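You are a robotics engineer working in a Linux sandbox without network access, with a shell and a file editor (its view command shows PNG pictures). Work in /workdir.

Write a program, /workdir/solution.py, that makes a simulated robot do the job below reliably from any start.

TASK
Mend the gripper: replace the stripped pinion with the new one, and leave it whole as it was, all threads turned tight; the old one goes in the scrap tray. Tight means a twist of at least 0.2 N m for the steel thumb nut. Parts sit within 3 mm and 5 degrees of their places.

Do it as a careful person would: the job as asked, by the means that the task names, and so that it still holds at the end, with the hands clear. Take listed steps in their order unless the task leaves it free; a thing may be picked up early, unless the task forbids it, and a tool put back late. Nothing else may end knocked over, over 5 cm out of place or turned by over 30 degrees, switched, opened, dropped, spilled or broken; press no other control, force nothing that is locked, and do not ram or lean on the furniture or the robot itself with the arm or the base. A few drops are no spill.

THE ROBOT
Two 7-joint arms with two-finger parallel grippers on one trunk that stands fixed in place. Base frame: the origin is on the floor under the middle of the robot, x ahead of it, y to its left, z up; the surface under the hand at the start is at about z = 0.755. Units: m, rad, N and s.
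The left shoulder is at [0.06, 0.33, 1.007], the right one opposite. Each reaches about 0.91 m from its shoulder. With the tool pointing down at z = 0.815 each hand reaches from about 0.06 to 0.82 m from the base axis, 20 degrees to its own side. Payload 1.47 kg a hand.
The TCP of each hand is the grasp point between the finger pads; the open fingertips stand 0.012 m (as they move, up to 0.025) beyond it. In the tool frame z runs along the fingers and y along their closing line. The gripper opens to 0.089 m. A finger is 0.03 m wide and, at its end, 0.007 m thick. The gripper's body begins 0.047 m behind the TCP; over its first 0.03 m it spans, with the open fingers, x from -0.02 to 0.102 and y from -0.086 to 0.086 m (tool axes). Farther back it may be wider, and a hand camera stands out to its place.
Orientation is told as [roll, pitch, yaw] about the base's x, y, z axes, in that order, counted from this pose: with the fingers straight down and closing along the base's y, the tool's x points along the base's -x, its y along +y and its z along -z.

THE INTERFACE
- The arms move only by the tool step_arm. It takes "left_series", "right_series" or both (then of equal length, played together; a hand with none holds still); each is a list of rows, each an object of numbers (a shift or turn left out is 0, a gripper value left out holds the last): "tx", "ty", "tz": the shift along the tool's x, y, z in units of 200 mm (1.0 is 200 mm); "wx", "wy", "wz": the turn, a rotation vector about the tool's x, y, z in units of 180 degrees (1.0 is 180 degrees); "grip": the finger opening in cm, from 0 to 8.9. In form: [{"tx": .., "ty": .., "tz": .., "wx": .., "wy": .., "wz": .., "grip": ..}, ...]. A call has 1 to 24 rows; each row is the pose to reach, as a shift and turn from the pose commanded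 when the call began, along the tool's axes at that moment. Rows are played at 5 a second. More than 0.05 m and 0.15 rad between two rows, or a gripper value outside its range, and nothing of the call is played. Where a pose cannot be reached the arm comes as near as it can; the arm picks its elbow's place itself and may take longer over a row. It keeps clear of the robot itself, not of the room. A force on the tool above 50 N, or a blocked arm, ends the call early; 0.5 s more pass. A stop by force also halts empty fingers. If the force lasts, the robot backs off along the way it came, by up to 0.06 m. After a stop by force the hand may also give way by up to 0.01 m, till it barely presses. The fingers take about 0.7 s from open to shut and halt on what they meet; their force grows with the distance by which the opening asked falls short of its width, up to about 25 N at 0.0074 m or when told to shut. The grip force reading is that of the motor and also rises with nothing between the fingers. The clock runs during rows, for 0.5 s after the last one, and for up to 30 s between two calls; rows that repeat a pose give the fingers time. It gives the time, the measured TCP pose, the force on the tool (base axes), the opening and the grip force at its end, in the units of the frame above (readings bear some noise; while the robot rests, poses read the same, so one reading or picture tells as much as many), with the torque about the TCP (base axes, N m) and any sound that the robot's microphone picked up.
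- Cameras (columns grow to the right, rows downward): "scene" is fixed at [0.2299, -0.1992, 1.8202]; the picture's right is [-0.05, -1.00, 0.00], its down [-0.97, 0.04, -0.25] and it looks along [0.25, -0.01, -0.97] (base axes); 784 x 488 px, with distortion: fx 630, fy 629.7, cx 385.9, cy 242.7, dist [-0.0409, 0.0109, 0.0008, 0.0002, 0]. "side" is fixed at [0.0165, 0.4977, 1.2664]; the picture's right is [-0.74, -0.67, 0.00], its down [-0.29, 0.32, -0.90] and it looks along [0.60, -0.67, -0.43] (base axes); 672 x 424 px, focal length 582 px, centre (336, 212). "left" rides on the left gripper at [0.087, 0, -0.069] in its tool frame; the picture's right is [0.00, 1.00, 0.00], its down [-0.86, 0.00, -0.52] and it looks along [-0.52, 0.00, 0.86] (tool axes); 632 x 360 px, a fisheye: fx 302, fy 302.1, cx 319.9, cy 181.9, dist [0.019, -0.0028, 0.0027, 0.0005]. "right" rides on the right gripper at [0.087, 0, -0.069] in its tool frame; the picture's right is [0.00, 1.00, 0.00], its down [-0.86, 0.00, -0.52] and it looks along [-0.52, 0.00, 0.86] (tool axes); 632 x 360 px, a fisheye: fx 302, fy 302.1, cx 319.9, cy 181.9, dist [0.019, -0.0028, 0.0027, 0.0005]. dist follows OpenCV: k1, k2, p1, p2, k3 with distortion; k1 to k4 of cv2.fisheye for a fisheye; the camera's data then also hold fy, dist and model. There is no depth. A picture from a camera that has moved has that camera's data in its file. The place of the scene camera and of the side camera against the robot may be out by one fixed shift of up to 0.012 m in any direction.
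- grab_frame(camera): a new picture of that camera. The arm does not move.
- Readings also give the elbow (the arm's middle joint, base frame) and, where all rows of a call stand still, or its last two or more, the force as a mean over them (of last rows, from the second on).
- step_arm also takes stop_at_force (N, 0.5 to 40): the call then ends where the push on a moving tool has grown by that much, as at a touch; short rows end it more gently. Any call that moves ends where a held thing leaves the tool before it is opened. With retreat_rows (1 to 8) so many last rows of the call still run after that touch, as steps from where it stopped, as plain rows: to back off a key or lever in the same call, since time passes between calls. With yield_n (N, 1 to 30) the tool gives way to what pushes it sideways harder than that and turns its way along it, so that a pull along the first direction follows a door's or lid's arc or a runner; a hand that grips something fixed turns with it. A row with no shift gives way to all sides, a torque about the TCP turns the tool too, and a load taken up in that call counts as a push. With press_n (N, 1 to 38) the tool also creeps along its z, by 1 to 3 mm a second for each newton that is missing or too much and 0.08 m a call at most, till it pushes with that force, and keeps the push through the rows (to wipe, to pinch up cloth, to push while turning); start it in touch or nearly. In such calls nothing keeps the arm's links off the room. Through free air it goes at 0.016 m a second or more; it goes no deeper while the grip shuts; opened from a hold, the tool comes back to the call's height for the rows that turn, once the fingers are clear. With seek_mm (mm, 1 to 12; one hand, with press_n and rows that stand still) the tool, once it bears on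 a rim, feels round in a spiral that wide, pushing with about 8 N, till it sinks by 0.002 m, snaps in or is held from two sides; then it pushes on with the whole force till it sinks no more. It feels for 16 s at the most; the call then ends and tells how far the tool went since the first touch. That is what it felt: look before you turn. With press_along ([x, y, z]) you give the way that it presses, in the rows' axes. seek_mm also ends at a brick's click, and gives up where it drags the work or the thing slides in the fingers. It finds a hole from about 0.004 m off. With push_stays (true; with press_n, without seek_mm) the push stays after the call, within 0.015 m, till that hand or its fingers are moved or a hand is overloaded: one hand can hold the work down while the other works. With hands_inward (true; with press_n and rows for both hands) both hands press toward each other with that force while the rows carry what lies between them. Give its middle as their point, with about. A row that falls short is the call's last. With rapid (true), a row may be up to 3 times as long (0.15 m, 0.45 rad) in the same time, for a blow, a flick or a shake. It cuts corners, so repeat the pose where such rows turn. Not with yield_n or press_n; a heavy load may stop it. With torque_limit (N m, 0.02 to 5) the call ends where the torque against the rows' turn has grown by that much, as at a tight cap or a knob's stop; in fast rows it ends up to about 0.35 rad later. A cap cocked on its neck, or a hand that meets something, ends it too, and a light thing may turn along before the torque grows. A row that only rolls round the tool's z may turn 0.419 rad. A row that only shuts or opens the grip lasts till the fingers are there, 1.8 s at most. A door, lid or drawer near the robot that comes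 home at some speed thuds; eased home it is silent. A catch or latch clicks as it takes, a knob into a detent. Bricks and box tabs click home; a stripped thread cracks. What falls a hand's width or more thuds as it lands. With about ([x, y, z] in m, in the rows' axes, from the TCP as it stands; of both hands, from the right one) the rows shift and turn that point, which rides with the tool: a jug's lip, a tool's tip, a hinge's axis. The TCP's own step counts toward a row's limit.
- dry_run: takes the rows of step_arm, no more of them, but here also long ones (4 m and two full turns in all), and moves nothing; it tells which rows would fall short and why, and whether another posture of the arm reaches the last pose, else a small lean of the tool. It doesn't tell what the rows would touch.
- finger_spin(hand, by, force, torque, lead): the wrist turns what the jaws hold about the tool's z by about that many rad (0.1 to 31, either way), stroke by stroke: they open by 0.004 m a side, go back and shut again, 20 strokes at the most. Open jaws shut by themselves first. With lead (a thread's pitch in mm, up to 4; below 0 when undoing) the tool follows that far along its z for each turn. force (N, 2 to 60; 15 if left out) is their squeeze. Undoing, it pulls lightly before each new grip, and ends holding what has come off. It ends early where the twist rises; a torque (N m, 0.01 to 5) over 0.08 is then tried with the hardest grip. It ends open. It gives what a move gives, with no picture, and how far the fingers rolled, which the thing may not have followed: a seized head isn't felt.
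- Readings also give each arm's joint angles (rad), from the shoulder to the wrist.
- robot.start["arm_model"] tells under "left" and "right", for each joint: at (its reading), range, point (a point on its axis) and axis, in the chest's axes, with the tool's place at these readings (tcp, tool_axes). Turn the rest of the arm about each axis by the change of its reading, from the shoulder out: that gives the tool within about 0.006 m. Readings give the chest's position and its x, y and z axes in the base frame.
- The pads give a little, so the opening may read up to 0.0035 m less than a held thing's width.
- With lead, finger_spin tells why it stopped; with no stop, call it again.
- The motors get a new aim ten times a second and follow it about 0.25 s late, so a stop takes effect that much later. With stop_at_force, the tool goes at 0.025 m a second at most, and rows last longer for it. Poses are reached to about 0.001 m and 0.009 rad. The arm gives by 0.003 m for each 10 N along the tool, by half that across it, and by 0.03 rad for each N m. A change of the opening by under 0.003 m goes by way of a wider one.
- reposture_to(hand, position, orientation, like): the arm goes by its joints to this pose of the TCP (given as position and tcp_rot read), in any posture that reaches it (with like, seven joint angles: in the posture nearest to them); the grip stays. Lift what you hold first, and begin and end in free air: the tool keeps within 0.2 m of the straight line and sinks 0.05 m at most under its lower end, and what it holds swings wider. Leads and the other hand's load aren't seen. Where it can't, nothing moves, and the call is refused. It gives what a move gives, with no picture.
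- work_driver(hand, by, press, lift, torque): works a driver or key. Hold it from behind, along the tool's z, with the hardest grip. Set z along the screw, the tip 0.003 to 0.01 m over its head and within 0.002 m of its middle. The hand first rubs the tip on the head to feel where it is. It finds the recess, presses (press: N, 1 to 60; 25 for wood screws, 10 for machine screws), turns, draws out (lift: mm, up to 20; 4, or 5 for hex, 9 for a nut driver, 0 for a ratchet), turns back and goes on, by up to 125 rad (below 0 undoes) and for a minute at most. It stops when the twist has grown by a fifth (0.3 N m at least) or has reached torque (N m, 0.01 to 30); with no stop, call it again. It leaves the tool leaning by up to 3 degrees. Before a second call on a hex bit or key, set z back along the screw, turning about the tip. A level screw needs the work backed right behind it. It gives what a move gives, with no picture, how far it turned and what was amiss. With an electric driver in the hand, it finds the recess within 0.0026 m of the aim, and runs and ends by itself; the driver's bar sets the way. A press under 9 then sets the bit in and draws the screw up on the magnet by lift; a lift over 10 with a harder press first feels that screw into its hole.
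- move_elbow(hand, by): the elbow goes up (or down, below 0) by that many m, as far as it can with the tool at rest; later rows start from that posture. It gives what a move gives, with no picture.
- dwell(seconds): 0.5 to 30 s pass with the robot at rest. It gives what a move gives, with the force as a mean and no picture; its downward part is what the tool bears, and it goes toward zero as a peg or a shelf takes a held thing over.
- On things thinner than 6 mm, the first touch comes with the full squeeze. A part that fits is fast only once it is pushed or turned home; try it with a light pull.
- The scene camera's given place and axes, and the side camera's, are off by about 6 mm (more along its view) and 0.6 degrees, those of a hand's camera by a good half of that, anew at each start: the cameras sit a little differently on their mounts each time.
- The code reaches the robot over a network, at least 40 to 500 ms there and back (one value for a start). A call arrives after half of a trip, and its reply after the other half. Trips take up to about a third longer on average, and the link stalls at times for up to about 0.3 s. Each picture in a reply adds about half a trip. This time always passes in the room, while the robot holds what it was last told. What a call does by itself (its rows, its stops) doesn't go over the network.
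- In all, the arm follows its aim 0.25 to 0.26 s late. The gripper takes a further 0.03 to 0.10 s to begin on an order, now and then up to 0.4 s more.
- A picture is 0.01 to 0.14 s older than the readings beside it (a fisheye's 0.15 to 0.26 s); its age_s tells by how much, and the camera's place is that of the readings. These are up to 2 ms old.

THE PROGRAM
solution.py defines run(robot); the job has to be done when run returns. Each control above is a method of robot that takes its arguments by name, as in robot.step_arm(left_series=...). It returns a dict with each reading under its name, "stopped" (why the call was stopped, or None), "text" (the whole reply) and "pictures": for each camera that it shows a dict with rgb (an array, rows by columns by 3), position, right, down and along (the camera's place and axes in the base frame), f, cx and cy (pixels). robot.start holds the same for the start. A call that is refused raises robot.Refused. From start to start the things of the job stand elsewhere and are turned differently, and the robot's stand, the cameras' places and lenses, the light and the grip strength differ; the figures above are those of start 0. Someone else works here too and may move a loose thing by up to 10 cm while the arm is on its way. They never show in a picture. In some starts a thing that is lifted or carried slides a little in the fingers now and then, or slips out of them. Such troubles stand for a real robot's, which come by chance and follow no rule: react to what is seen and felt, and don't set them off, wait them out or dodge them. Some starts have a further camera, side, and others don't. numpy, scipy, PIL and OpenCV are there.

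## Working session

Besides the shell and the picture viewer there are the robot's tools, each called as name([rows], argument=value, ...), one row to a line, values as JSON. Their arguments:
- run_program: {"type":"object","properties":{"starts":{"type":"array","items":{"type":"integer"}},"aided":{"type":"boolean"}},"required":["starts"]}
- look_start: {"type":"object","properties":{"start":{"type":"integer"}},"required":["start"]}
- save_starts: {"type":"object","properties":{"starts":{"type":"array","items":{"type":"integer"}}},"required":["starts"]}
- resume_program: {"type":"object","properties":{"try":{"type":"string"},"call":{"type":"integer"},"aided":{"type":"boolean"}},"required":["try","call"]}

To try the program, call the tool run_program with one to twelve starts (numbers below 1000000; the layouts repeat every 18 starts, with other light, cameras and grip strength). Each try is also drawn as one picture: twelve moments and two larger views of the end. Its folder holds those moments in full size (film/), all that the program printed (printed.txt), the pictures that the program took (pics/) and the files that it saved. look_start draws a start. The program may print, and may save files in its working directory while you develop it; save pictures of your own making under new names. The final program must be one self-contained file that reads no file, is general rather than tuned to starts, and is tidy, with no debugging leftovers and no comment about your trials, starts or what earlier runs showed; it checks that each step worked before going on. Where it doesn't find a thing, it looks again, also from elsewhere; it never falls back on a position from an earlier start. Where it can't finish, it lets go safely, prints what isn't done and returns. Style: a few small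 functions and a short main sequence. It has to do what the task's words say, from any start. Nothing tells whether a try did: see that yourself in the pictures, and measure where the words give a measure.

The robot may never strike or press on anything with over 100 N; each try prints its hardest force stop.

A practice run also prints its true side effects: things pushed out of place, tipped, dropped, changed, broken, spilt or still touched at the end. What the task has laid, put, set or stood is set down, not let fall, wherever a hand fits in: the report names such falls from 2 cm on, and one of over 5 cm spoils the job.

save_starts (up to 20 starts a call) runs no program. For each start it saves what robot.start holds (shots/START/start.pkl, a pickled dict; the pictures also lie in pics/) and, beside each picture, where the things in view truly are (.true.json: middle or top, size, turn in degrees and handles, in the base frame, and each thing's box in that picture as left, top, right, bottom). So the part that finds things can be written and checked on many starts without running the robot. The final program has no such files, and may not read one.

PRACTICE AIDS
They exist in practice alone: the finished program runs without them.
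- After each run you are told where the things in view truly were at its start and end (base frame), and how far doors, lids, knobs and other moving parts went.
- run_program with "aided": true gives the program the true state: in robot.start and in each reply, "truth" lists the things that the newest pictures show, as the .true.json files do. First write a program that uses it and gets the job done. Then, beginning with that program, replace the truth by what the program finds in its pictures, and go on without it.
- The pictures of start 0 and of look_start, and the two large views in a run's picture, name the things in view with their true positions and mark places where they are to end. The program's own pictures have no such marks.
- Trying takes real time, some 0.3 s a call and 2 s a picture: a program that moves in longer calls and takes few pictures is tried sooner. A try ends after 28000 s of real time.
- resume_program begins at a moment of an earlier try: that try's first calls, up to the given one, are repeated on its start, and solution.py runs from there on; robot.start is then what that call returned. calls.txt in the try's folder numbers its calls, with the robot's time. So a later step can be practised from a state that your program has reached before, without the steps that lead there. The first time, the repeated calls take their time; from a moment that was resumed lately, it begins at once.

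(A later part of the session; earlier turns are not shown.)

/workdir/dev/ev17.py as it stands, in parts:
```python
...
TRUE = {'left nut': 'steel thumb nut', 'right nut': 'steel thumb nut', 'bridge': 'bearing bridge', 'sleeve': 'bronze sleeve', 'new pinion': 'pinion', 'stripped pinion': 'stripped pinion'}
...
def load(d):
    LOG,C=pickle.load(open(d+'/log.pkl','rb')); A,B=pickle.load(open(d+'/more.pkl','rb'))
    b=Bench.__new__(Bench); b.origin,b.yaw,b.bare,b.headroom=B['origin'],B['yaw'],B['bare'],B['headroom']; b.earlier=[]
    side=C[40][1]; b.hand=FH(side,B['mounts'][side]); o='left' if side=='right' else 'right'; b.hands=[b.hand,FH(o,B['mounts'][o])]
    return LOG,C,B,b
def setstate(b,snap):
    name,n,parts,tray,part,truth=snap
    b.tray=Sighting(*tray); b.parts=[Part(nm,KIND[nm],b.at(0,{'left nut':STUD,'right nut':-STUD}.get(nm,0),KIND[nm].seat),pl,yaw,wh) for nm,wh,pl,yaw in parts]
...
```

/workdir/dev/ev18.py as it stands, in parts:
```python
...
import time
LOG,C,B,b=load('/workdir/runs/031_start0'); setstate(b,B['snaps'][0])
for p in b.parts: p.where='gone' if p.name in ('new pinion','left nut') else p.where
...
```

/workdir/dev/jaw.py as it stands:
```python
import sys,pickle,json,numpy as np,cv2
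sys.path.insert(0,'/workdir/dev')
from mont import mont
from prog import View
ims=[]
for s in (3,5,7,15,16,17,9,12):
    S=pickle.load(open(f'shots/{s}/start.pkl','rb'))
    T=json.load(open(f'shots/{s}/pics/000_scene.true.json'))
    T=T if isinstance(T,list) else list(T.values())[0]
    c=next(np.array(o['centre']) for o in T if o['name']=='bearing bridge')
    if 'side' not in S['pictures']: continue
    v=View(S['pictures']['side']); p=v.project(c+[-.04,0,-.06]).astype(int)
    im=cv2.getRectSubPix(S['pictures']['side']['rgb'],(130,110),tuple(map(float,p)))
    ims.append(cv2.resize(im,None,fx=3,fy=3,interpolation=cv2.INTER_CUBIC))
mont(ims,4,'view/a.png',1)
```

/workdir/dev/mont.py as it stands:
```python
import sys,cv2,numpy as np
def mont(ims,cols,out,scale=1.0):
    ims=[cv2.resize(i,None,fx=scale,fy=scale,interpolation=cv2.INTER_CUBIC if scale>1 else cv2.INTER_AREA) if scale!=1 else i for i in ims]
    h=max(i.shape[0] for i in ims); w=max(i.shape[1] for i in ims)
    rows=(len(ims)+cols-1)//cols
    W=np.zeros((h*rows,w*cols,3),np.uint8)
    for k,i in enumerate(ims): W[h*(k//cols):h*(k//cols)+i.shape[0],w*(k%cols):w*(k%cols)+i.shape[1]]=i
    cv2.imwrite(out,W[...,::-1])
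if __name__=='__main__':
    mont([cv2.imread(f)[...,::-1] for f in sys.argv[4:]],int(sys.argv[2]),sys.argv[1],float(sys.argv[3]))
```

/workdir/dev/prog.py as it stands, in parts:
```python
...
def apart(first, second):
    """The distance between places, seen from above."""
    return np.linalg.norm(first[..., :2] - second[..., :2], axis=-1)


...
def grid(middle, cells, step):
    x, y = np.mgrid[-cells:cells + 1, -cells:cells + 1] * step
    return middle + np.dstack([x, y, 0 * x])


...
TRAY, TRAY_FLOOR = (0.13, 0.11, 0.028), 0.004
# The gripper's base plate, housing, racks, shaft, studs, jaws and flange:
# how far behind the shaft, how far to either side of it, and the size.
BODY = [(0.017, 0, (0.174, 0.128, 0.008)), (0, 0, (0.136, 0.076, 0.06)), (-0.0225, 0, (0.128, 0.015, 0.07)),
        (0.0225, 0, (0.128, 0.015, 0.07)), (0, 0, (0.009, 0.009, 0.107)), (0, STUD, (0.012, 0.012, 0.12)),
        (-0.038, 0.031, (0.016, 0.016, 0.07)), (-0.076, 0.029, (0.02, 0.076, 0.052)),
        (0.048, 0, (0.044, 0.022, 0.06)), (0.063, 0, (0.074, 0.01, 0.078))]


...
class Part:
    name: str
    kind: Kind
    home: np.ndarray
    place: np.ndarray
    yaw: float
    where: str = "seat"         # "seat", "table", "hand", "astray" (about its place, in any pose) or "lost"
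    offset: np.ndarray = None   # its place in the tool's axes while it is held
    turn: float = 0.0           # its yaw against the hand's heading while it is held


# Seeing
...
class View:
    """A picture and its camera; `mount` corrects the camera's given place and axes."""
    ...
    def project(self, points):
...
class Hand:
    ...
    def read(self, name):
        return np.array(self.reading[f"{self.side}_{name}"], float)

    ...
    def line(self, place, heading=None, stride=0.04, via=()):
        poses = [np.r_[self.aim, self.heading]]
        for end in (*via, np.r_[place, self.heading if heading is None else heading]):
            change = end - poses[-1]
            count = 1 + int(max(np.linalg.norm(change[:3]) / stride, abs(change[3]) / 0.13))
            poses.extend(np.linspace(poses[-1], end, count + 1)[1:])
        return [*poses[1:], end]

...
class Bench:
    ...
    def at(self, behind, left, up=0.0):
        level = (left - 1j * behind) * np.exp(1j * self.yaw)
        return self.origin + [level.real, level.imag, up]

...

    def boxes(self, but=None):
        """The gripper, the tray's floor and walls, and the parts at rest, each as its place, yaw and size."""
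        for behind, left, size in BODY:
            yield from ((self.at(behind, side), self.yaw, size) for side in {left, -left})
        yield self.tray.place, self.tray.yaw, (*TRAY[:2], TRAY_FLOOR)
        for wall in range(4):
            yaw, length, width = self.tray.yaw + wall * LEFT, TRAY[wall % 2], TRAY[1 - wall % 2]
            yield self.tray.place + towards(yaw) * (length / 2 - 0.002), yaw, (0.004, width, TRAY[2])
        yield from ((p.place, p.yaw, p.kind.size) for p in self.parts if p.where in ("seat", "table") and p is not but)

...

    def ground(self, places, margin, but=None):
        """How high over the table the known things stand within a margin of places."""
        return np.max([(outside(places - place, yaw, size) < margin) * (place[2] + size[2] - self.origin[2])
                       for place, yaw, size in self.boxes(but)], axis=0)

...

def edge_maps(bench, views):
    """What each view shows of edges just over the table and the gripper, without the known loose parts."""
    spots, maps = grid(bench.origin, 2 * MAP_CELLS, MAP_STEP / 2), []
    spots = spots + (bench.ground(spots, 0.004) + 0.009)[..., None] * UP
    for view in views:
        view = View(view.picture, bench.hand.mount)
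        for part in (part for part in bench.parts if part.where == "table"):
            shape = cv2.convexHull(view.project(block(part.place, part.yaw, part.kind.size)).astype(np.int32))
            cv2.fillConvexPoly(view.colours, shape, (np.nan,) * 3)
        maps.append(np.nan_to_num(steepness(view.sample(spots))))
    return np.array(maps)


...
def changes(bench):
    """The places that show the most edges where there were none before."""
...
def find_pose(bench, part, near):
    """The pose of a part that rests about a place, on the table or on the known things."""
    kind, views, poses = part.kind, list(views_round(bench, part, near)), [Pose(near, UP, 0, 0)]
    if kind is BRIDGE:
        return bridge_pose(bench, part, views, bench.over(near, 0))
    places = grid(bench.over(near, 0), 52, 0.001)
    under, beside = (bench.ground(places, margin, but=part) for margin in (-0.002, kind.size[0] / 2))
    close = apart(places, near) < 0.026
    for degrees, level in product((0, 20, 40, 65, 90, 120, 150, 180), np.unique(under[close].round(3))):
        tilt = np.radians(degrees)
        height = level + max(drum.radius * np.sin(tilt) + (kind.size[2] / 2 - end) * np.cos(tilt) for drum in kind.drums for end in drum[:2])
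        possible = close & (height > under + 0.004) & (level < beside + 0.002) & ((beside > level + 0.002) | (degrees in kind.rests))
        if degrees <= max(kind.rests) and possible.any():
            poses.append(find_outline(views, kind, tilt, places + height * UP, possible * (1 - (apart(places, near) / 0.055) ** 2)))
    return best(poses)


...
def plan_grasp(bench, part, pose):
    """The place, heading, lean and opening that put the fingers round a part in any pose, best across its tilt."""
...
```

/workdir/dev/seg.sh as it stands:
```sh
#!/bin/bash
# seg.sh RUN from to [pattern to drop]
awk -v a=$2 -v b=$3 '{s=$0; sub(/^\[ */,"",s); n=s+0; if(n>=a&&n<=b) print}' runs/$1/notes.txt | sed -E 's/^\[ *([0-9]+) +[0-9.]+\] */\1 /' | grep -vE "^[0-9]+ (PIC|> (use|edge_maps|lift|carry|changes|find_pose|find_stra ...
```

View /workdir/view/a.png

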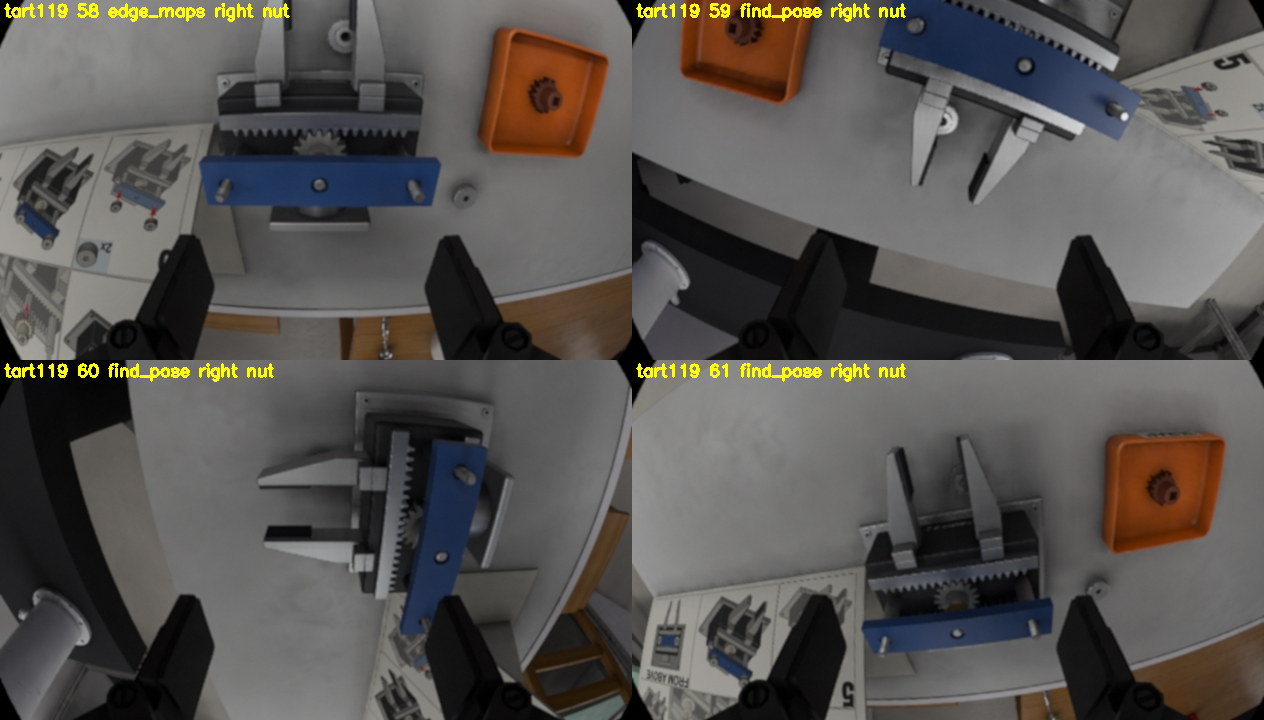

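```bash
cd /workdir; cat dev/tr.py; sed -i 's/^    T=T if isinstance.*/    T=T if isinstance(T,list) else next(v for v in T.values() if isinstance(v,list))/' dev/jaw.py && python dev/jaw.py
```

```text
import json,glob,pickle,numpy as np
def truth(i):
    d={}
    for f in glob.glob(f'/workdir/shots/{i}/pics/*.true.json'):
        for o in json.load(open(f))['things']:
            c=o.get('centre',o.get('top'))
            d.setdefault(o['name'],{})[str(c)]=(np.array(c),o['yaw'])
    return {k:list(v.values()) for k,v in d.items()}
```

View /workdir/view/a.png

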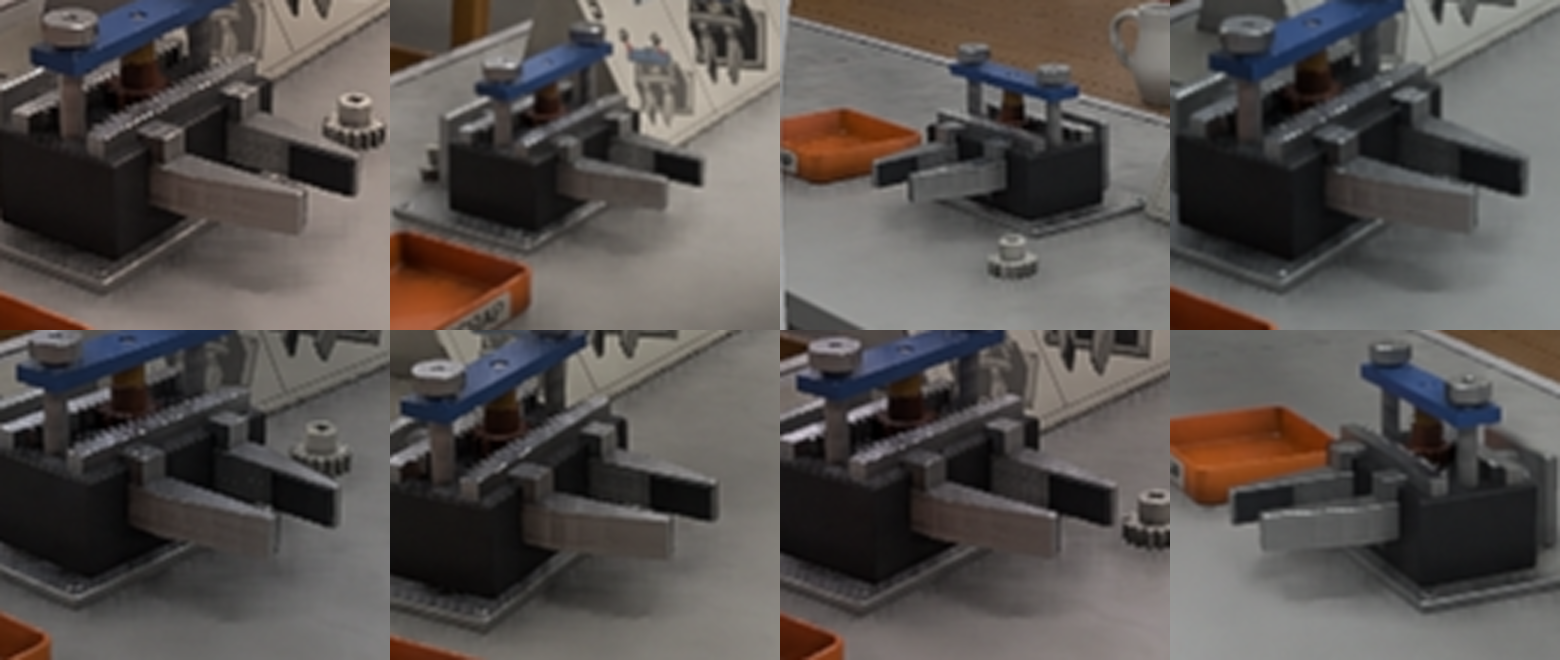

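```bash
cd /workdir && F="find_edges|find_height|> (take|approach|recover|reach_for|find_seated|let_go|move_stray)|find_seated"; W=190 dev/seg.sh 033_start14 543 715 "$F"; echo; W=190 dev/seg.sh 033_start28 562 695 "$F"
```

```text
543 RESULT bridge [-0.044, 0.167, 0.025] (114.0, 16)
562 < changes <[0.4543, 0.0363, 0.755] yaw 0.0 s 0.68> <[0.4663, -0.0537, 0.755] yaw 0.0 s 0.60> <[0.4223, 0.1603, 0.755] yaw 0.0 s 0.60>  
569 < find_pose <[0.4263, 0.0978, 0.7835] tilt 0 yaw 120 s 0.95> TRUE [0, -1, -3] tilt 16 cpu 12.1
576 < find_pose <[0.4519, 0.0171, 0.7675] tilt 0 yaw 105 s 0.32> TRUE [-26, 80, 12] tilt 16 cpu 11.1
583 < find_pose <[0.425, 0.1007, 0.7795] tilt 0 yaw 120 s 0.92> TRUE [1, -4, 1] tilt 16 cpu 12.9
583 < find_stray <[0.4263, 0.0978, 0.7835] tilt 0 yaw 120 s 0.64>  cpu 37.0
585 = look <[0.4202, 0.0925, 0.755] yaw 119.3 s 0.67>  
585 = accept True bridge(astray [0.4202, 0.0925, 0.759] 119) TRUE off [5.8, 4.5, 16.5] yaw 114.0 tilt 16 
585 = plan_grasp [0.4463, 0.0632, 0.8031] 2.0944 0.0000 0.0490  
594 TROUBLE move_stray the fingers missed the bridge
594 AGAIN bridge the fingers missed the bridge
619 < changes <[0.4643, 0.0563, 0.755] yaw 0.0 s 0.65> <[0.4663, -0.0537, 0.755] yaw 0.0 s 0.60> <[0.4403, 0.1623, 0.755] yaw 0.0 s 0.55>  
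626 < find_pose <[0.4477, 0.1097, 0.7755] tilt 0 yaw 130 s 0.96> TRUE [2, -5, 4] tilt 15 cpu 16.4
633 < find_pose <[0.4803, -0.0018, 0.8075] tilt 0 yaw 115 s 0.31> TRUE [-30, 107, -28] tilt 15 cpu 14.9
640 < find_pose <[0.4473, 0.11, 0.7795] tilt 0 yaw 135 s 0.93> TRUE [3, -5, 0] tilt 15 cpu 14.8
640 < find_stray <[0.4477, 0.1097, 0.7755] tilt 0 yaw 130 s 0.62>  cpu 46.9
642 = look <[0.4439, 0.1007, 0.755] yaw 131.4 s 0.55>  
642 = accept True bridge(astray [0.4439, 0.1007, 0.759] 131) TRUE off [6.1, 4.3, 15.5] yaw 127.0 tilt 15 
642 = plan_grasp [0.4734, 0.079, 0.7951] 2.2689 0.0000 0.0490  
651 = free_spot [0.3263, 0.1263, 0.755]  
651 > set_down bridge(hand [0.4439, 0.1007, 0.759] 131) [0.3263, 0.1263, 0.755] 1.5708 0.0100
651 STOP [0.473, 0.0809, 0.9115] stopped in row 5 (right hand): the held thing left the tool; the commanded pose is now the measured one
652 TROUBLE carry the right hand was stopped in row 5 (right hand): the held thing left the tool; the commanded pose is now the measured one
652 TROUBLE set_down the right hand was stopped in row 5 (right hand): the held thing left the tool; the commanded pose is now the measured one
652 TROUBLE move_stray the right hand was stopped in row 5 (right hand): the held thing left the tool; the commanded pose is now the measured one
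652 AGAIN bridge the right hand was stopped in row 5 (right hand): the held thing left the tool; the commanded pose is now the measured one
675 < changes <[0.5843, 0.0083, 0.755] yaw 0.0 s 0.73> <[0.5843, 0.0503, 0.755] yaw 0.0 s 0.72> <[0.4683, -0.0537, 0.755] yaw 0.0 s 0.59>  
682 < find_pose <[0.6039, 0.0515, 0.7595] tilt 0 yaw 91 s 1.64> TRUE [0, 0, 0] tilt 0 cpu 2.1
689 < find_pose <[0.604, 0.0517, 0.7595] tilt 0 yaw 91 s 1.53> TRUE [0, -1, 0] tilt 0 cpu 2.6
696 < find_pose <[0.4667, -0.065, 0.7595] tilt 0 yaw 5 s 0.00> TRUE [137, 116, 0] tilt 0 cpu 15.5
696 < find_stray <[0.6039, 0.0515, 0.7595] tilt 0 yaw 91 s 1.20>  cpu 21.1
698 = look <[0.604, 0.0518, 0.755] yaw 91.3 s 1.56>  
698 = accept True bridge(astray [0.604, 0.0518, 0.755] 91) TRUE off [-0.0, -0.8, -0.5] yaw 91.0 tilt 0 
701 = look <[0.6037, 0.0511, 0.755] yaw 91.4 s 1.41>  
701 = accept True bridge(table [0.6037, 0.0511, 0.755] 91) TRUE off [0.3, -0.1, -0.5] yaw 91.0 tilt 0 
701 < approach_loose 1.5937  cpu 22.7
712 < take None offset [-0.0009, 0.0003, 0.0268] turn 0.1 cpu 22.9
712 OUTCOME OK bridge attempts 3 calls 169 tilt 0
714 TROUBLE carry dropped

562 RESULT bridge [0.021, 0.121, 0.029] (147.0, 165)
580 < changes <[0.6163, 0.0462, 0.755] yaw 0.0 s 0.61> <[0.6383, 0.1762, 0.755] yaw 0.0 s 0.59> <[0.5883, 0.1862, 0.755] yaw 0.0 s 0.57>  
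587 < find_pose <[0.6363, 0.1227, 0.7995] tilt 0 yaw 5 s 0.29> TRUE [5, 28, -15] tilt 165 cpu 9.3
594 < find_pose <[0.6463, 0.1497, 0.7875] tilt 0 yaw 140 s 0.95> TRUE [-5, 1, -3] tilt 165 cpu 11.5
601 < find_pose <[0.6463, 0.1492, 0.7875] tilt 0 yaw 140 s 0.92> TRUE [-5, 2, -3] tilt 165 cpu 11.7
601 < find_stray <[0.6463, 0.1497, 0.7875] tilt 0 yaw 140 s 0.56>  cpu 33.5
603 = look <[0.6319, 0.1477, 0.755] yaw 141.7 s 0.46>  
603 = accept False bridge(astray [0.6463, 0.1497, 0.755] 90) TRUE off [-5.3, 1.3, 24.5] yaw 147.0 tilt 165 
603 = plan_grasp [0.6157, 0.1754, 0.8071] 2.4435 0.0000 0.0490  
611 STOP [0.6169, 0.1749, 0.8269] stopped in row 7 (left hand): the held thing left the tool; the commanded pose is now the measured one
612 TROUBLE lift the bridge did not come up with the hand
612 TROUBLE move_stray the bridge did not come up with the hand
612 AGAIN bridge the bridge did not come up with the hand
621 < find_pose <[0.6448, 0.1542, 0.7835] tilt 0 yaw 135 s 0.95> TRUE [-4, 3, 1] tilt 165 cpu 11.5
621 < find_stray <[0.6448, 0.1542, 0.7835] tilt 0 yaw 135 s 0.95>  cpu 11.5
623 = look <[0.6316, 0.1547, 0.755] yaw 134.8 s 0.58>  
623 = accept True bridge(astray [0.6316, 0.1547, 0.759] 135) TRUE off [9.4, 2.3, 20.5] yaw 139.0 tilt 165 
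623 = plan_grasp [0.6165, 0.1825, 0.8086] 2.3562 0.0000 0.0490  
631 TROUBLE move_stray the fingers missed the bridge
631 AGAIN bridge the fingers missed the bridge
652 < changes <[0.6383, 0.1642, 0.755] yaw 0.0 s 0.64> <[0.5763, 0.1922, 0.755] yaw 0.0 s 0.61> <[0.6183, 0.0462, 0.755] yaw 0.0 s 0.61>  
659 < find_pose <[0.6283, 0.1462, 0.7795] tilt 0 yaw 140 s 0.96> TRUE [-5, 4, 3] tilt 166 cpu 15.1
666 < find_pose <[0.6268, 0.1497, 0.7875] tilt 0 yaw 140 s 0.94> TRUE [-4, 0, -5] tilt 166 cpu 15.9
673 < find_pose <[0.6453, 0.1202, 0.7555] tilt 0 yaw 175 s 0.34> TRUE [-22, 30, 27] tilt 166 cpu 13.1
673 < find_stray <[0.6283, 0.1462, 0.7795] tilt 0 yaw 140 s 0.61>  cpu 45.1
675 = look <[0.617, 0.1445, 0.755] yaw 142.0 s 0.55>  
675 = accept True bridge(astray [0.617, 0.1445, 0.759] 142) TRUE off [6.0, 5.5, 18.5] yaw 147.0 tilt 166 
675 = plan_grasp [0.5977, 0.1719, 0.7991] 2.4435 0.0000 0.0490  
689 = free_spot [0.5563, 0.4022, 0.755]  
689 > set_down bridge(hand [0.617, 0.1445, 0.759] 142) [0.5563, 0.4022, 0.755] -1.5708 0.0100
690 STOP [0.5974, 0.1727, 0.9382] stopped in row 7 (left hand): the held thing left the tool; the commanded pose is now the measured one
691 TROUBLE carry the left hand was stopped in row 7 (left hand): the held thing left the tool; the commanded pose is now the measured one
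691 TROUBLE set_down the left hand was stopped in row 7 (left hand): the held thing left the tool; the commanded pose is now the measured one
691 TROUBLE move_stray the left hand was stopped in row 7 (left hand): the held thing left the tool; the commanded pose is now the measured one
691 AGAIN bridge the left hand was stopped in row 7 (left hand): the held thing left the tool; the commanded pose is now the measured one
691 OUTCOME FAILED bridge 129
694 LEFT AT [-0.088, 0.177, 0.025] (20.0, 160)
```

```bash
cd /workdir && F="find_edges|find_height|> (take|approach|recover|reach_for|find_seated|let_go|move_stray)|find_seated"; W=190 dev/seg.sh 033_start23 463 565 "$F"; echo; W=190 dev/seg.sh 033_start8 326 365 "$F"; echo;  W=190 dev/seg.sh 033_start14 719 800 "$F"; echo; W=190 dev/seg.sh 033_start14 1045 1200 "$F"; python dev/events.py 033_start14 | grep tray;  python dev/events.py 033_start28 | grep tray
```

```text
463 RESULT bridge [0.11, 0.159, 0.011] (-83.0, 28)
481 < changes <[0.5262, 0.3346, 0.755] yaw 0.0 s 0.71> <[0.4182, 0.2466, 0.755] yaw 0.0 s 0.66> <[0.5102, 0.4166, 0.755] yaw 0.0 s 0.52>  
488 < find_pose <[0.5312, 0.3876, 0.7595] tilt 0 yaw 100 s 0.98> TRUE [-1, 2, 7] tilt 28 cpu 11.1
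495 < find_pose <[0.4181, 0.2465, 0.7555] tilt 0 yaw 90 s 0.00> TRUE [112, 143, 10] tilt 28 cpu 12.7
502 < find_pose <[0.5307, 0.3896, 0.7635] tilt 0 yaw 95 s 0.98> TRUE [-1, 0, 3] tilt 28 cpu 13.4
502 < find_stray <[0.5312, 0.3876, 0.7595] tilt 0 yaw 100 s 0.70>  cpu 38.2
504 = look <[0.5295, 0.3895, 0.755] yaw 98.2 s 0.84>  
504 = accept True bridge(astray [0.5295, 0.3895, 0.755] 98) TRUE off [0.5, 0.5, 6.5] yaw -83.0 tilt 28 
504 = plan_grasp [0.5242, 0.427, 0.7806] 1.7453 0.0000 0.0490  
514 STOP [0.5241, 0.4271, 0.7985] stopped in row 7 (left hand): the held thing left the tool; the commanded pose is now the measured one
515 TROUBLE lift the bridge did not come up with the hand
515 TROUBLE move_stray the bridge did not come up with the hand
515 AGAIN bridge the bridge did not come up with the hand
524 < find_pose <[0.5357, 0.3947, 0.7595] tilt 0 yaw 96 s 1.42> TRUE [0, -1, 0] tilt 0 cpu 2.3
524 < find_stray <[0.5357, 0.3947, 0.7595] tilt 0 yaw 96 s 1.42>  cpu 2.3
526 = look <[0.5358, 0.3947, 0.755] yaw 96.4 s 1.40>  
526 = accept True bridge(astray [0.5358, 0.3947, 0.755] 96) TRUE off [0.2, -0.7, -0.5] yaw -84.0 tilt 0 
526 = plan_grasp [0.5312, 0.4345, 0.7806] 1.6834 0.0000 0.0490  
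535 = free_spot [0.5802, 0.5026, 0.755]  
535 > set_down bridge(hand [0.5358, 0.3947, 0.755] 96) [0.5802, 0.5026, 0.755] -1.5708 0.0100
539 STOP [0.5811, 0.5027, 0.783] stopped in row 10 (left hand): the force on the tool changed by as much as was asked; the commanded pose now l
544 < set_down None bridge(astray [0.5802, 0.5026, 0.755] -90) TRUE off [0.8, 41.4, -0.5] yaw 90.0 tilt 0 
550 < find_pose <[0.5814, 0.5449, 0.7595] tilt 0 yaw -90 s 1.46> TRUE [0, -1, 0] tilt 0 cpu 2.0
550 < find_stray <[0.5814, 0.5449, 0.7595] tilt 0 yaw -90 s 1.46>  cpu 2.0
552 = look <[0.5807, 0.5453, 0.755] yaw -89.7 s 1.38>  
552 = accept True bridge(astray [0.5807, 0.5453, 0.755] -90) TRUE off [0.3, -1.3, -0.5] yaw 90.0 tilt 0 
555 = look <[0.581, 0.5448, 0.755] yaw -89.9 s 1.58>  
555 = accept True bridge(table [0.581, 0.5448, 0.755] -90) TRUE off [0.0, -0.8, -0.5] yaw 90.0 tilt 0 
555 < approach_loose 1.5754  cpu 6.9
564 < take None offset [-0.0004, 0.0003, 0.0266] turn -180.2 cpu 7.0
564 OUTCOME OK bridge attempts 2 calls 101 tilt 0

326 RESULT bridge [0.06, 0.121, 0.015] (-71.0, 25)
344 < changes <[0.6181, 0.0462, 0.755] yaw 0.0 s 0.58> <[0.6561, 0.1622, 0.755] yaw 0.0 s 0.55> <[0.6181, 0.0182, 0.755] yaw 0.0 s 0.52>  cpu 1.0
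351 < find_pose <[0.6866, 0.0862, 0.7675] tilt 0 yaw 90 s 0.34> TRUE [-7, 65, 3] tilt 25 cpu 11.5
358 < find_pose <[0.6801, 0.1507, 0.7675] tilt 0 yaw 110 s 0.98> TRUE [0, 0, 3] tilt 25 cpu 9.9
365 < find_pose <[0.6771, 0.0682, 0.8115] tilt 0 yaw 100 s 0.28> TRUE [3, 83, -41] tilt 25 cpu 9.8
365 < find_stray <[0.6801, 0.1507, 0.7675] tilt 0 yaw 110 s 0.54>  cpu 32.2

719 RESULT bridge [0.046, 0.047, 0.061] (87.0, 87)
738 < changes <[0.4683, -0.0537, 0.755] yaw 0.0 s 0.60> <[0.4503, 0.0323, 0.755] yaw 0.0 s 0.57> <[0.4663, -0.0817, 0.755] yaw 0.0 s 0.55>  
745 < find_pose <[0.5143, -0.0292, 0.8195] tilt 0 yaw 100 s 0.84> TRUE [2, 6, -3] tilt 87 cpu 11.8
752 < find_pose <[0.5118, -0.0167, 0.8195] tilt 0 yaw 100 s 0.78> TRUE [4, -6, -3] tilt 87 cpu 14.1
759 < find_pose <[0.5153, -0.0312, 0.8155] tilt 0 yaw 100 s 0.82> TRUE [1, 8, 1] tilt 87 cpu 15.0
759 < find_stray <[0.5143, -0.0292, 0.8195] tilt 0 yaw 100 s 0.50>  cpu 41.9
761 = look <[0.5053, -0.0232, 0.755] yaw 95.0 s 0.00>  
761 = accept False bridge(astray [0.5143, -0.0292, 0.755] 90) TRUE off [1.7, 6.2, 56.5] yaw 87.0 tilt 87 
761 TROUBLE plan_grasp the fingers cannot get at the bridge
761 TROUBLE move_stray the fingers cannot get at the bridge
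761 AGAIN bridge the fingers cannot get at the bridge
769 < find_pose <[0.5166, -0.029, 0.8235] tilt 0 yaw 80 s 0.76> TRUE [-1, 6, -7] tilt 87 cpu 14.4
769 < find_stray <[0.5166, -0.029, 0.8235] tilt 0 yaw 80 s 0.76>  cpu 14.4
771 = look <[0.5076, -0.023, 0.755] yaw 95.0 s 0.00>  
771 = accept False bridge(astray [0.5166, -0.029, 0.755] 90) TRUE off [-0.6, 6.0, 56.5] yaw 87.0 tilt 87 
771 = plan_grasp [0.5236, 0.0104, 0.8431] 1.3963 0.0000 0.0490  
780 = free_spot [0.3263, 0.1263, 0.755]  
780 > set_down bridge(hand [0.5166, -0.029, 0.755] 90) [0.3263, 0.1263, 0.755] 1.5708 0.0100
780 STOP [0.5226, 0.0084, 0.9879] stopped in row 6 (right hand): the held thing left the tool; the commanded pose is now the measured one
781 TROUBLE carry the right hand was stopped in row 6 (right hand): the held thing left the tool; the commanded pose is now the measured one
781 TROUBLE set_down the right hand was stopped in row 6 (right hand): the held thing left the tool; the commanded pose is now the measured one
781 TROUBLE move_stray the right hand was stopped in row 6 (right hand): the held thing left the tool; the commanded pose is now the measured one
781 AGAIN bridge the right hand was stopped in row 6 (right hand): the held thing left the tool; the commanded pose is now the measured one

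1045 RESULT stripped pinion [-0.005, 0.027, 0.078] (-118.0, 90)
1067 < changes <[0.4763, -0.0417, 0.755] yaw 0.0 s 0.21> <[0.4803, -0.0737, 0.755] yaw 0.0 s 0.15>  
1074 < find_pose <[0.4653, -0.0432, 0.833] tilt 90 yaw 150 s 0.35> TRUE [0, 0, 0] tilt 90 cpu 24.1
1081 < find_pose <[0.4828, -0.0662, 0.8296] tilt 120 yaw 180 s 0.23> TRUE [-18, 23, 3] tilt 90 cpu 28.8
1081 < find_stray <[0.4653, -0.0432, 0.833] tilt 90 yaw 150 s 0.07>  cpu 53.9
1081 = plan_grasp [0.4714, -0.0447, 0.8526] 1.5708 0.0000 0.0518  
1090 = free_spot [0.2743, 0.2823, 0.755]  
1090 > set_down stripped pinion(hand [0.4653, -0.0432, 0.755] 90) [0.2743, 0.2823, 0.755] 1.5708 1.1868
1092 STOP [0.2754, 0.2867, 0.817] stopped in row 6 (right hand): the arm was blocked (forearm on something outside); the commanded pose is now t
1093 TROUBLE set_down the stripped pinion did not come to stand
1093 TROUBLE move_stray the stripped pinion did not come to stand
1093 AGAIN stripped pinion the stripped pinion did not come to stand
1094 = free_spot [0.4383, 0.2023, 0.755]  
1094 > set_down stripped pinion(hand [0.4653, -0.0432, 0.755] 90) [0.4383, 0.2023, 0.755]
1098 STOP [0.4381, 0.2035, 0.793] stopped in row 10 (right hand): the force on the tool changed by as much as was asked; the commanded pose now 
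1101 < set_down None stripped pinion(astray [0.4383, 0.2023, 0.755] 90) TRUE off [-0.3, 3.7, 6.0] yaw -90.0 tilt 90 
1107 < find_pose <[0.4383, 0.2068, 0.773] tilt 90 yaw 180 s 0.60> TRUE [0, -1, 0] tilt 90 cpu 4.1
1107 < find_stray <[0.4383, 0.2068, 0.773] tilt 90 yaw 180 s 0.60>  cpu 4.1
1107 Traceback (most recent call last):
  536 t1147.1 MOVED scrap tray [0.47  0.073 0.769]->[0.464 0.081 0.769] yaw 178.0->174.0 tilt 0 hand [ 0.471 -0.069  0.901]->[0.412 0.012 0.892] w 0.0308 
  838 t1940.6 MOVED scrap tray [0.464 0.084 0.769]->[0.279 0.073 0.769] yaw 176.0->-139.0 tilt 0 hand [0.578 0.078 0.805]->[0.326 0.126 0.875] w 0.028 
  1092 t2477.3 MOVED scrap tray [0.279 0.073 0.769]->[0.28  0.079 0.769] yaw -139.0->-139.0 tilt 0 hand [0.275 0.281 0.817]->[0.275 0.287 0.817] w 0.024 stopped in row 6 (right hand): the arm was blocked
  522 t990.8 MOVED scrap tray [0.61  0.172 0.773]->[0.619 0.164 0.774] yaw -12.0->-10.0 tilt 4 hand [0.684 0.115 0.815]->[0.688 0.116 0.819] w 0.0092 
```

```bash
cd /workdir && cat > dev/jaw2.py <<'E'
import sys; sys.path.insert(0,'/workdir/dev')
from ev17 import *
from mont import mont
LOG,C,B,b=load('/workdir/runs/034_start119'); setstate(b,B['snaps'][0])
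ims=[]
for i,h in ((58,.052),(59,.052),(61,.052),(58,.007),(59,.007),(61,.007)):
    v=View(LOG[i],b.hand.mount); c=b.at(-.07,0,h); g=grid(c,240,.00025)
    im=cv2.remap(LOG[i]['rgb'],v.project(g).astype(np.float32),None,cv2.INTER_CUBIC)
    im=np.ascontiguousarray((255*(im/255.)**.7).astype(np.uint8))
    for k in range(-60,61,10):
        cv2.line(im,(240+4*k,0),(240+4*k,480),(255,255,0) if k==0 else (0,120,255),1); cv2.line(im,(0,240+4*k),(480,240+4*k),(255,255,0) if k==0 else (0,120,255),1)
    ims.append(im)
mont(ims,3,'view/a.png',1)
E
OMP_NUM_THREADS=1 python dev/jaw2.py
```

```text
(no output)
```

View /workdir/view/a.png

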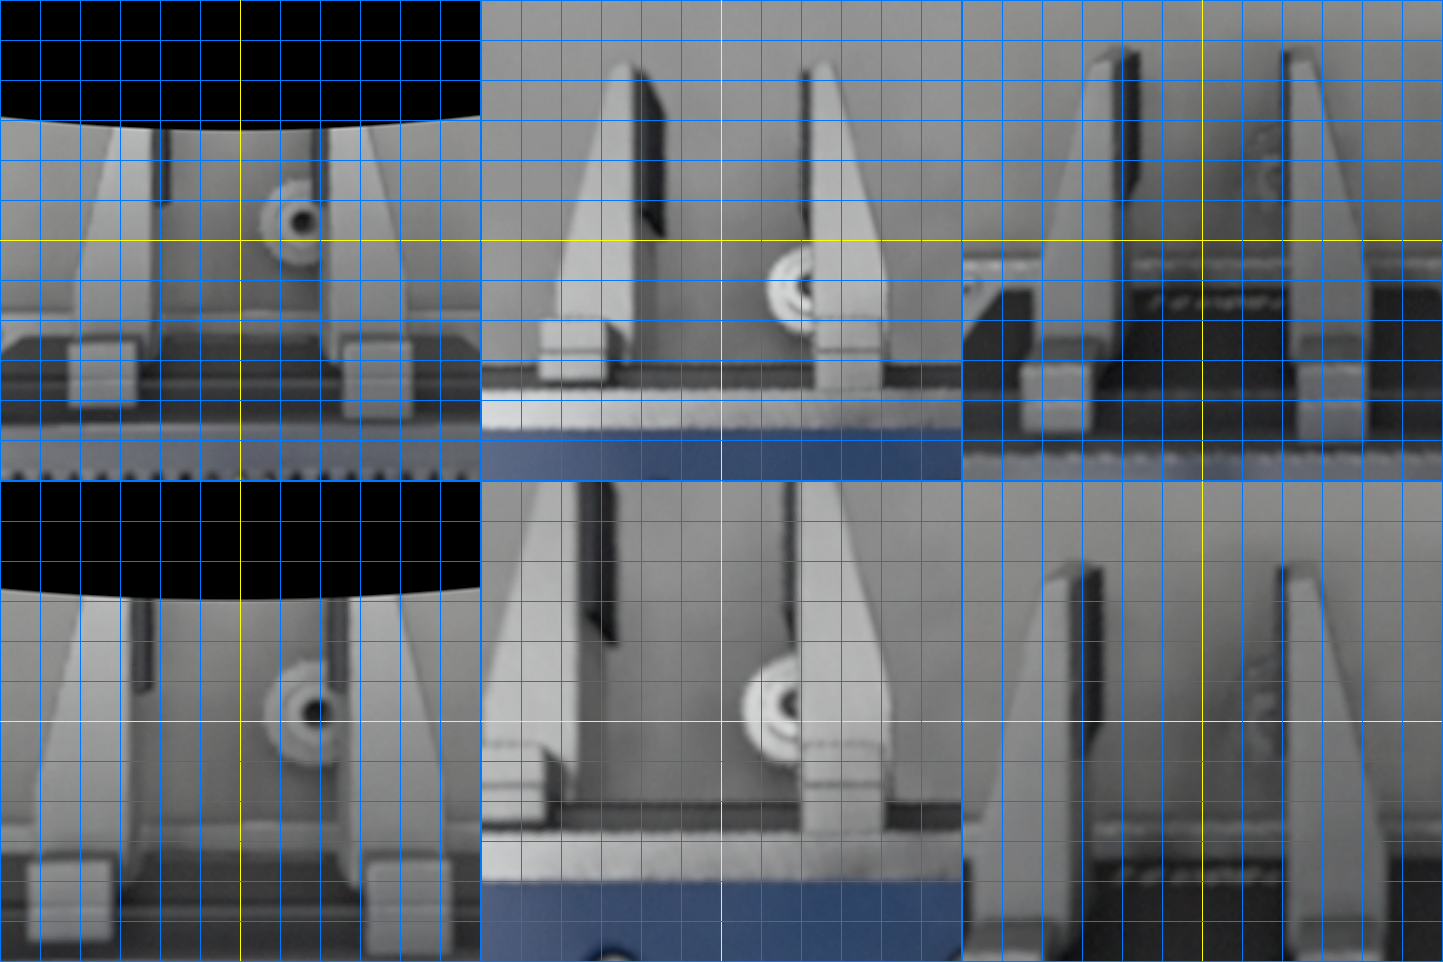

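```bash
cd /workdir && cp dev/prog.py dev/prog_034.py && python - <<'E'
s=open('dev/prog.py').read()
def rep(a,b,n=1):
    global s
    assert s.count(a)==n,(a,s.count(a)); s=s.replace(a,b)
rep('''# The gripper's base plate, housing, racks, shaft, studs, jaws and flange:
# how far behind the shaft, how far to either side of it, and the size.
''','''# The gripper's base plate, housing, racks, shaft, studs, carriers and flange, then its overhanging jaws:
# how far behind the shaft, how far to either side of it, and the size.
''')
rep('''        (-0.038, 0.031, (0.016, 0.016, 0.07)), (-0.076, 0.029, (0.02, 0.076, 0.052)),
        (0.048, 0, (0.044, 0.022, 0.06)), (0.063, 0, (0.074, 0.01, 0.078))]
''','''        (-0.038, 0.031, (0.016, 0.016, 0.07)), (0.048, 0, (0.044, 0.022, 0.06)), (0.063, 0, (0.074, 0.01, 0.078))]
JAWS = [(-0.059, 0.0315, (0.019, 0.042, 0.052)), (-0.0975, 0.0275, (0.015, 0.035, 0.052))]
''')
rep('''    turn: float = 0.0           # its yaw against the hand's heading while it is held
''','''    turn: float = 0.0           # its yaw against the hand's heading while it is held
    eluded: bool = False        # whether the last grasp at it as a stray failed
''')
rep('''    def boxes(self, but=None):''','''    def boxes(self, but=None, jaws=True):''')
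rep('''        for behind, left, size in BODY:''','''        for behind, left, size in BODY + JAWS * jaws:''')
rep('''    def ground(self, places, margin, but=None):''','''    def ground(self, places, margin, but=None, jaws=True):''')
rep('''(place[2] + size[2] - self.origin[2])
                       for place, yaw, size in self.boxes(but)], axis=0)''','''(place[2] + size[2] - self.origin[2])
                       for place, yaw, size in self.boxes(but, jaws)], axis=0)''')
rep('''(bench.ground(spots, 0.004) + 0.009)''','''(bench.ground(spots, 0.004, jaws=False) + 0.009)''')
rep('''    under, beside = (bench.ground(places, margin, but=part) for''','''    under, beside = (bench.ground(places, margin, but=part, jaws=False) for''')
open('dev/prog.py','w').write(s)
E
cat > dev/ev19.py <<'E'
"""offline: change peaks and poses for falls near the jaws"""
import sys; sys.path.insert(0,'/workdir/dev')
from ev17 import *
import time
CASES=[('034_start119',300,(.498,-.101,.762)),('033_start1',888,None),('033_start4',648,None),('033_start2',109,None),('031_start12',201,None),('033_start9',76,None),('033_start23',668,None),('033_start1',774,None),('031_start0',532,None),('031_start11',280,None)]
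for run,call,tr in CASES:
    d='/workdir/runs/'+run; LOG,C,B,b=load(d)
    if 'snaps' not in B: continue
    S=B['snaps']
    for i,snap in enumerate(S):
        if snap[0]!='edge_maps': continue
        setstate(b,snap); n=snap[1]
        ischange=i+1<len(S) and S[i+1][0]=='changes' and S[i+1][1]==n
        pics=LOG[n-8:n] if i else [l for l in LOG[:n] if l['tag']=='survey'][:8]
        views=[View(p,b.hand.mount) for p in pics]
        if not ischange: b.earlier.append(edge_maps(b,views)); continue
        if pics[0]['call']<call: continue
        part=next(p for p in b.parts if p.name==snap[4])
        if tr is None:
            true=[np.array(l[1:4]) for l in snap[5] if l[0]==TRUE[snap[4]]]
            true=[t for t in true if all(apart(t,p.place)>.008 for p in b.parts if p is not part and p.kind is part.kind and p.where in('table','seat') and TRUE[p.name]==TRUE[part.name])]
            tr=true[0]
        tr=np.array(tr)
        P.views_from=lambda *a: views
        ch=changes(b)
        print(run,call,part.name,np.round(tr-b.origin,3),[(np.round(1000*(c.place-tr))[:2].tolist(),round(float(c.score),2)) for c in ch])
        k=n
        while k+2<len(LOG) and LOG[k]['tag']=='find_pose':
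            vs=[View(p,b.hand.mount) for p in LOG[k:k+3]]; at=LOG[k+1]['p']; k+=3
            c=min(ch,key=lambda c:apart(c.place,at))
            if apart(c.place,at)>.06: continue
            P.views_round=lambda *a: vs
            t0=time.time(); pose=find_pose(b,part,c.place)
            try: g=plan_grasp(b,part,pose); g=g and (np.round(g[0]-b.origin,3).tolist(),np.round(np.degrees(g[1:3])).tolist())
            except Trouble: g=None
            print('    ',np.round(1000*(pose.centre-tr)),'tilt',round(np.degrees(np.arccos(pose.axis[2]))),'s %.2f'%pose.score,'least %.2f'%(.55*part.kind.clear),g,'%.0fs'%(time.time()-t0))
        break
E
OMP_NUM_THREADS=1 python dev/ev19.py
```

```text
034_start119 300 right nut [-0.072  0.018  0.007] [([-2.0, -4.0], 0.37), ([62.0, 124.0], 0.2)]
     [-10.  -4.   6.] tilt 90 s 0.45 least 0.41 None 3s
     [ 68. 129.  10.] tilt 90 s 0.52 least 0.41 None 5s
033_start1 888 new pinion [-0.091  0.007  0.012] [([9.0, -7.0], 0.66)]
     [ 0. -1. -0.] tilt 180 s 0.42 least 0.26 None 12s
     [ 1. -1. -0.] tilt 180 s 0.35 least 0.26 None 12s
     [ 1. -1. -0.] tilt 180 s 0.36 least 0.26 None 12s
033_start4 648 stripped pinion [-0.096  0.009  0.012] [([8.0, -7.0], 0.66)]
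     [-1. -0.  0.] tilt 0 s 0.32 least 0.26 ([-0.097, 0.003, 0.038], [90.0, -10.0]) 11s
033_start2 109 left nut [-0.078 -0.003  0.013] [([-2.0, -1.0], 0.65)]
     [0. 0. 0.] tilt 90 s 0.53 least 0.41 None 3s
031_start12 201 left nut [-0.069 -0.038  0.007] [([1.0, 16.0], 0.53)]
033_start9 76 left nut [-0.059 -0.076  0.013] [([-85.0, -46.0], 0.75), ([-3.0, 0.0], 0.49)]
     [-84. -61.  -0.] tilt 90 s 0.25 least 0.41 ([-0.139, -0.135, 0.032], [30.0, 0.0]) 4s
     [ 1.  0. -0.] tilt 90 s 0.45 least 0.41 None 8s
033_start23 668 sleeve [0.106 0.028 0.006] [([0.0, 14.0], 0.27)]
     [0. 1. 0.] tilt 0 s 1.02 least 0.41 None 3s
033_start1 774 stripped pinion [-0.131  0.002  0.012] [([-5.0, -2.0], 0.79)]
     [ 0. -1. -0.] tilt 0 s 0.54 least 0.26 ([-0.14, -0.001, 0.037], [9.0, 0.0]) 6s
031_start0 532 sleeve [-0.104 -0.001  0.006] [([2.0, -1.0], 0.61)]
     [1. 0. 0.] tilt 0 s 1.13 least 0.41 ([-0.103, 0.001, 0.026], [90.0, 0.0]) 1s
031_start11 280 right nut [-0.526  0.937 -0.748] [([448.0, -1007.0], 0.59)]
     [  452. -1008.   755.] tilt 0 s 1.12 least 0.41 ([-0.082, -0.083, 0.028], [-120.0, -10.0]) 3s
```

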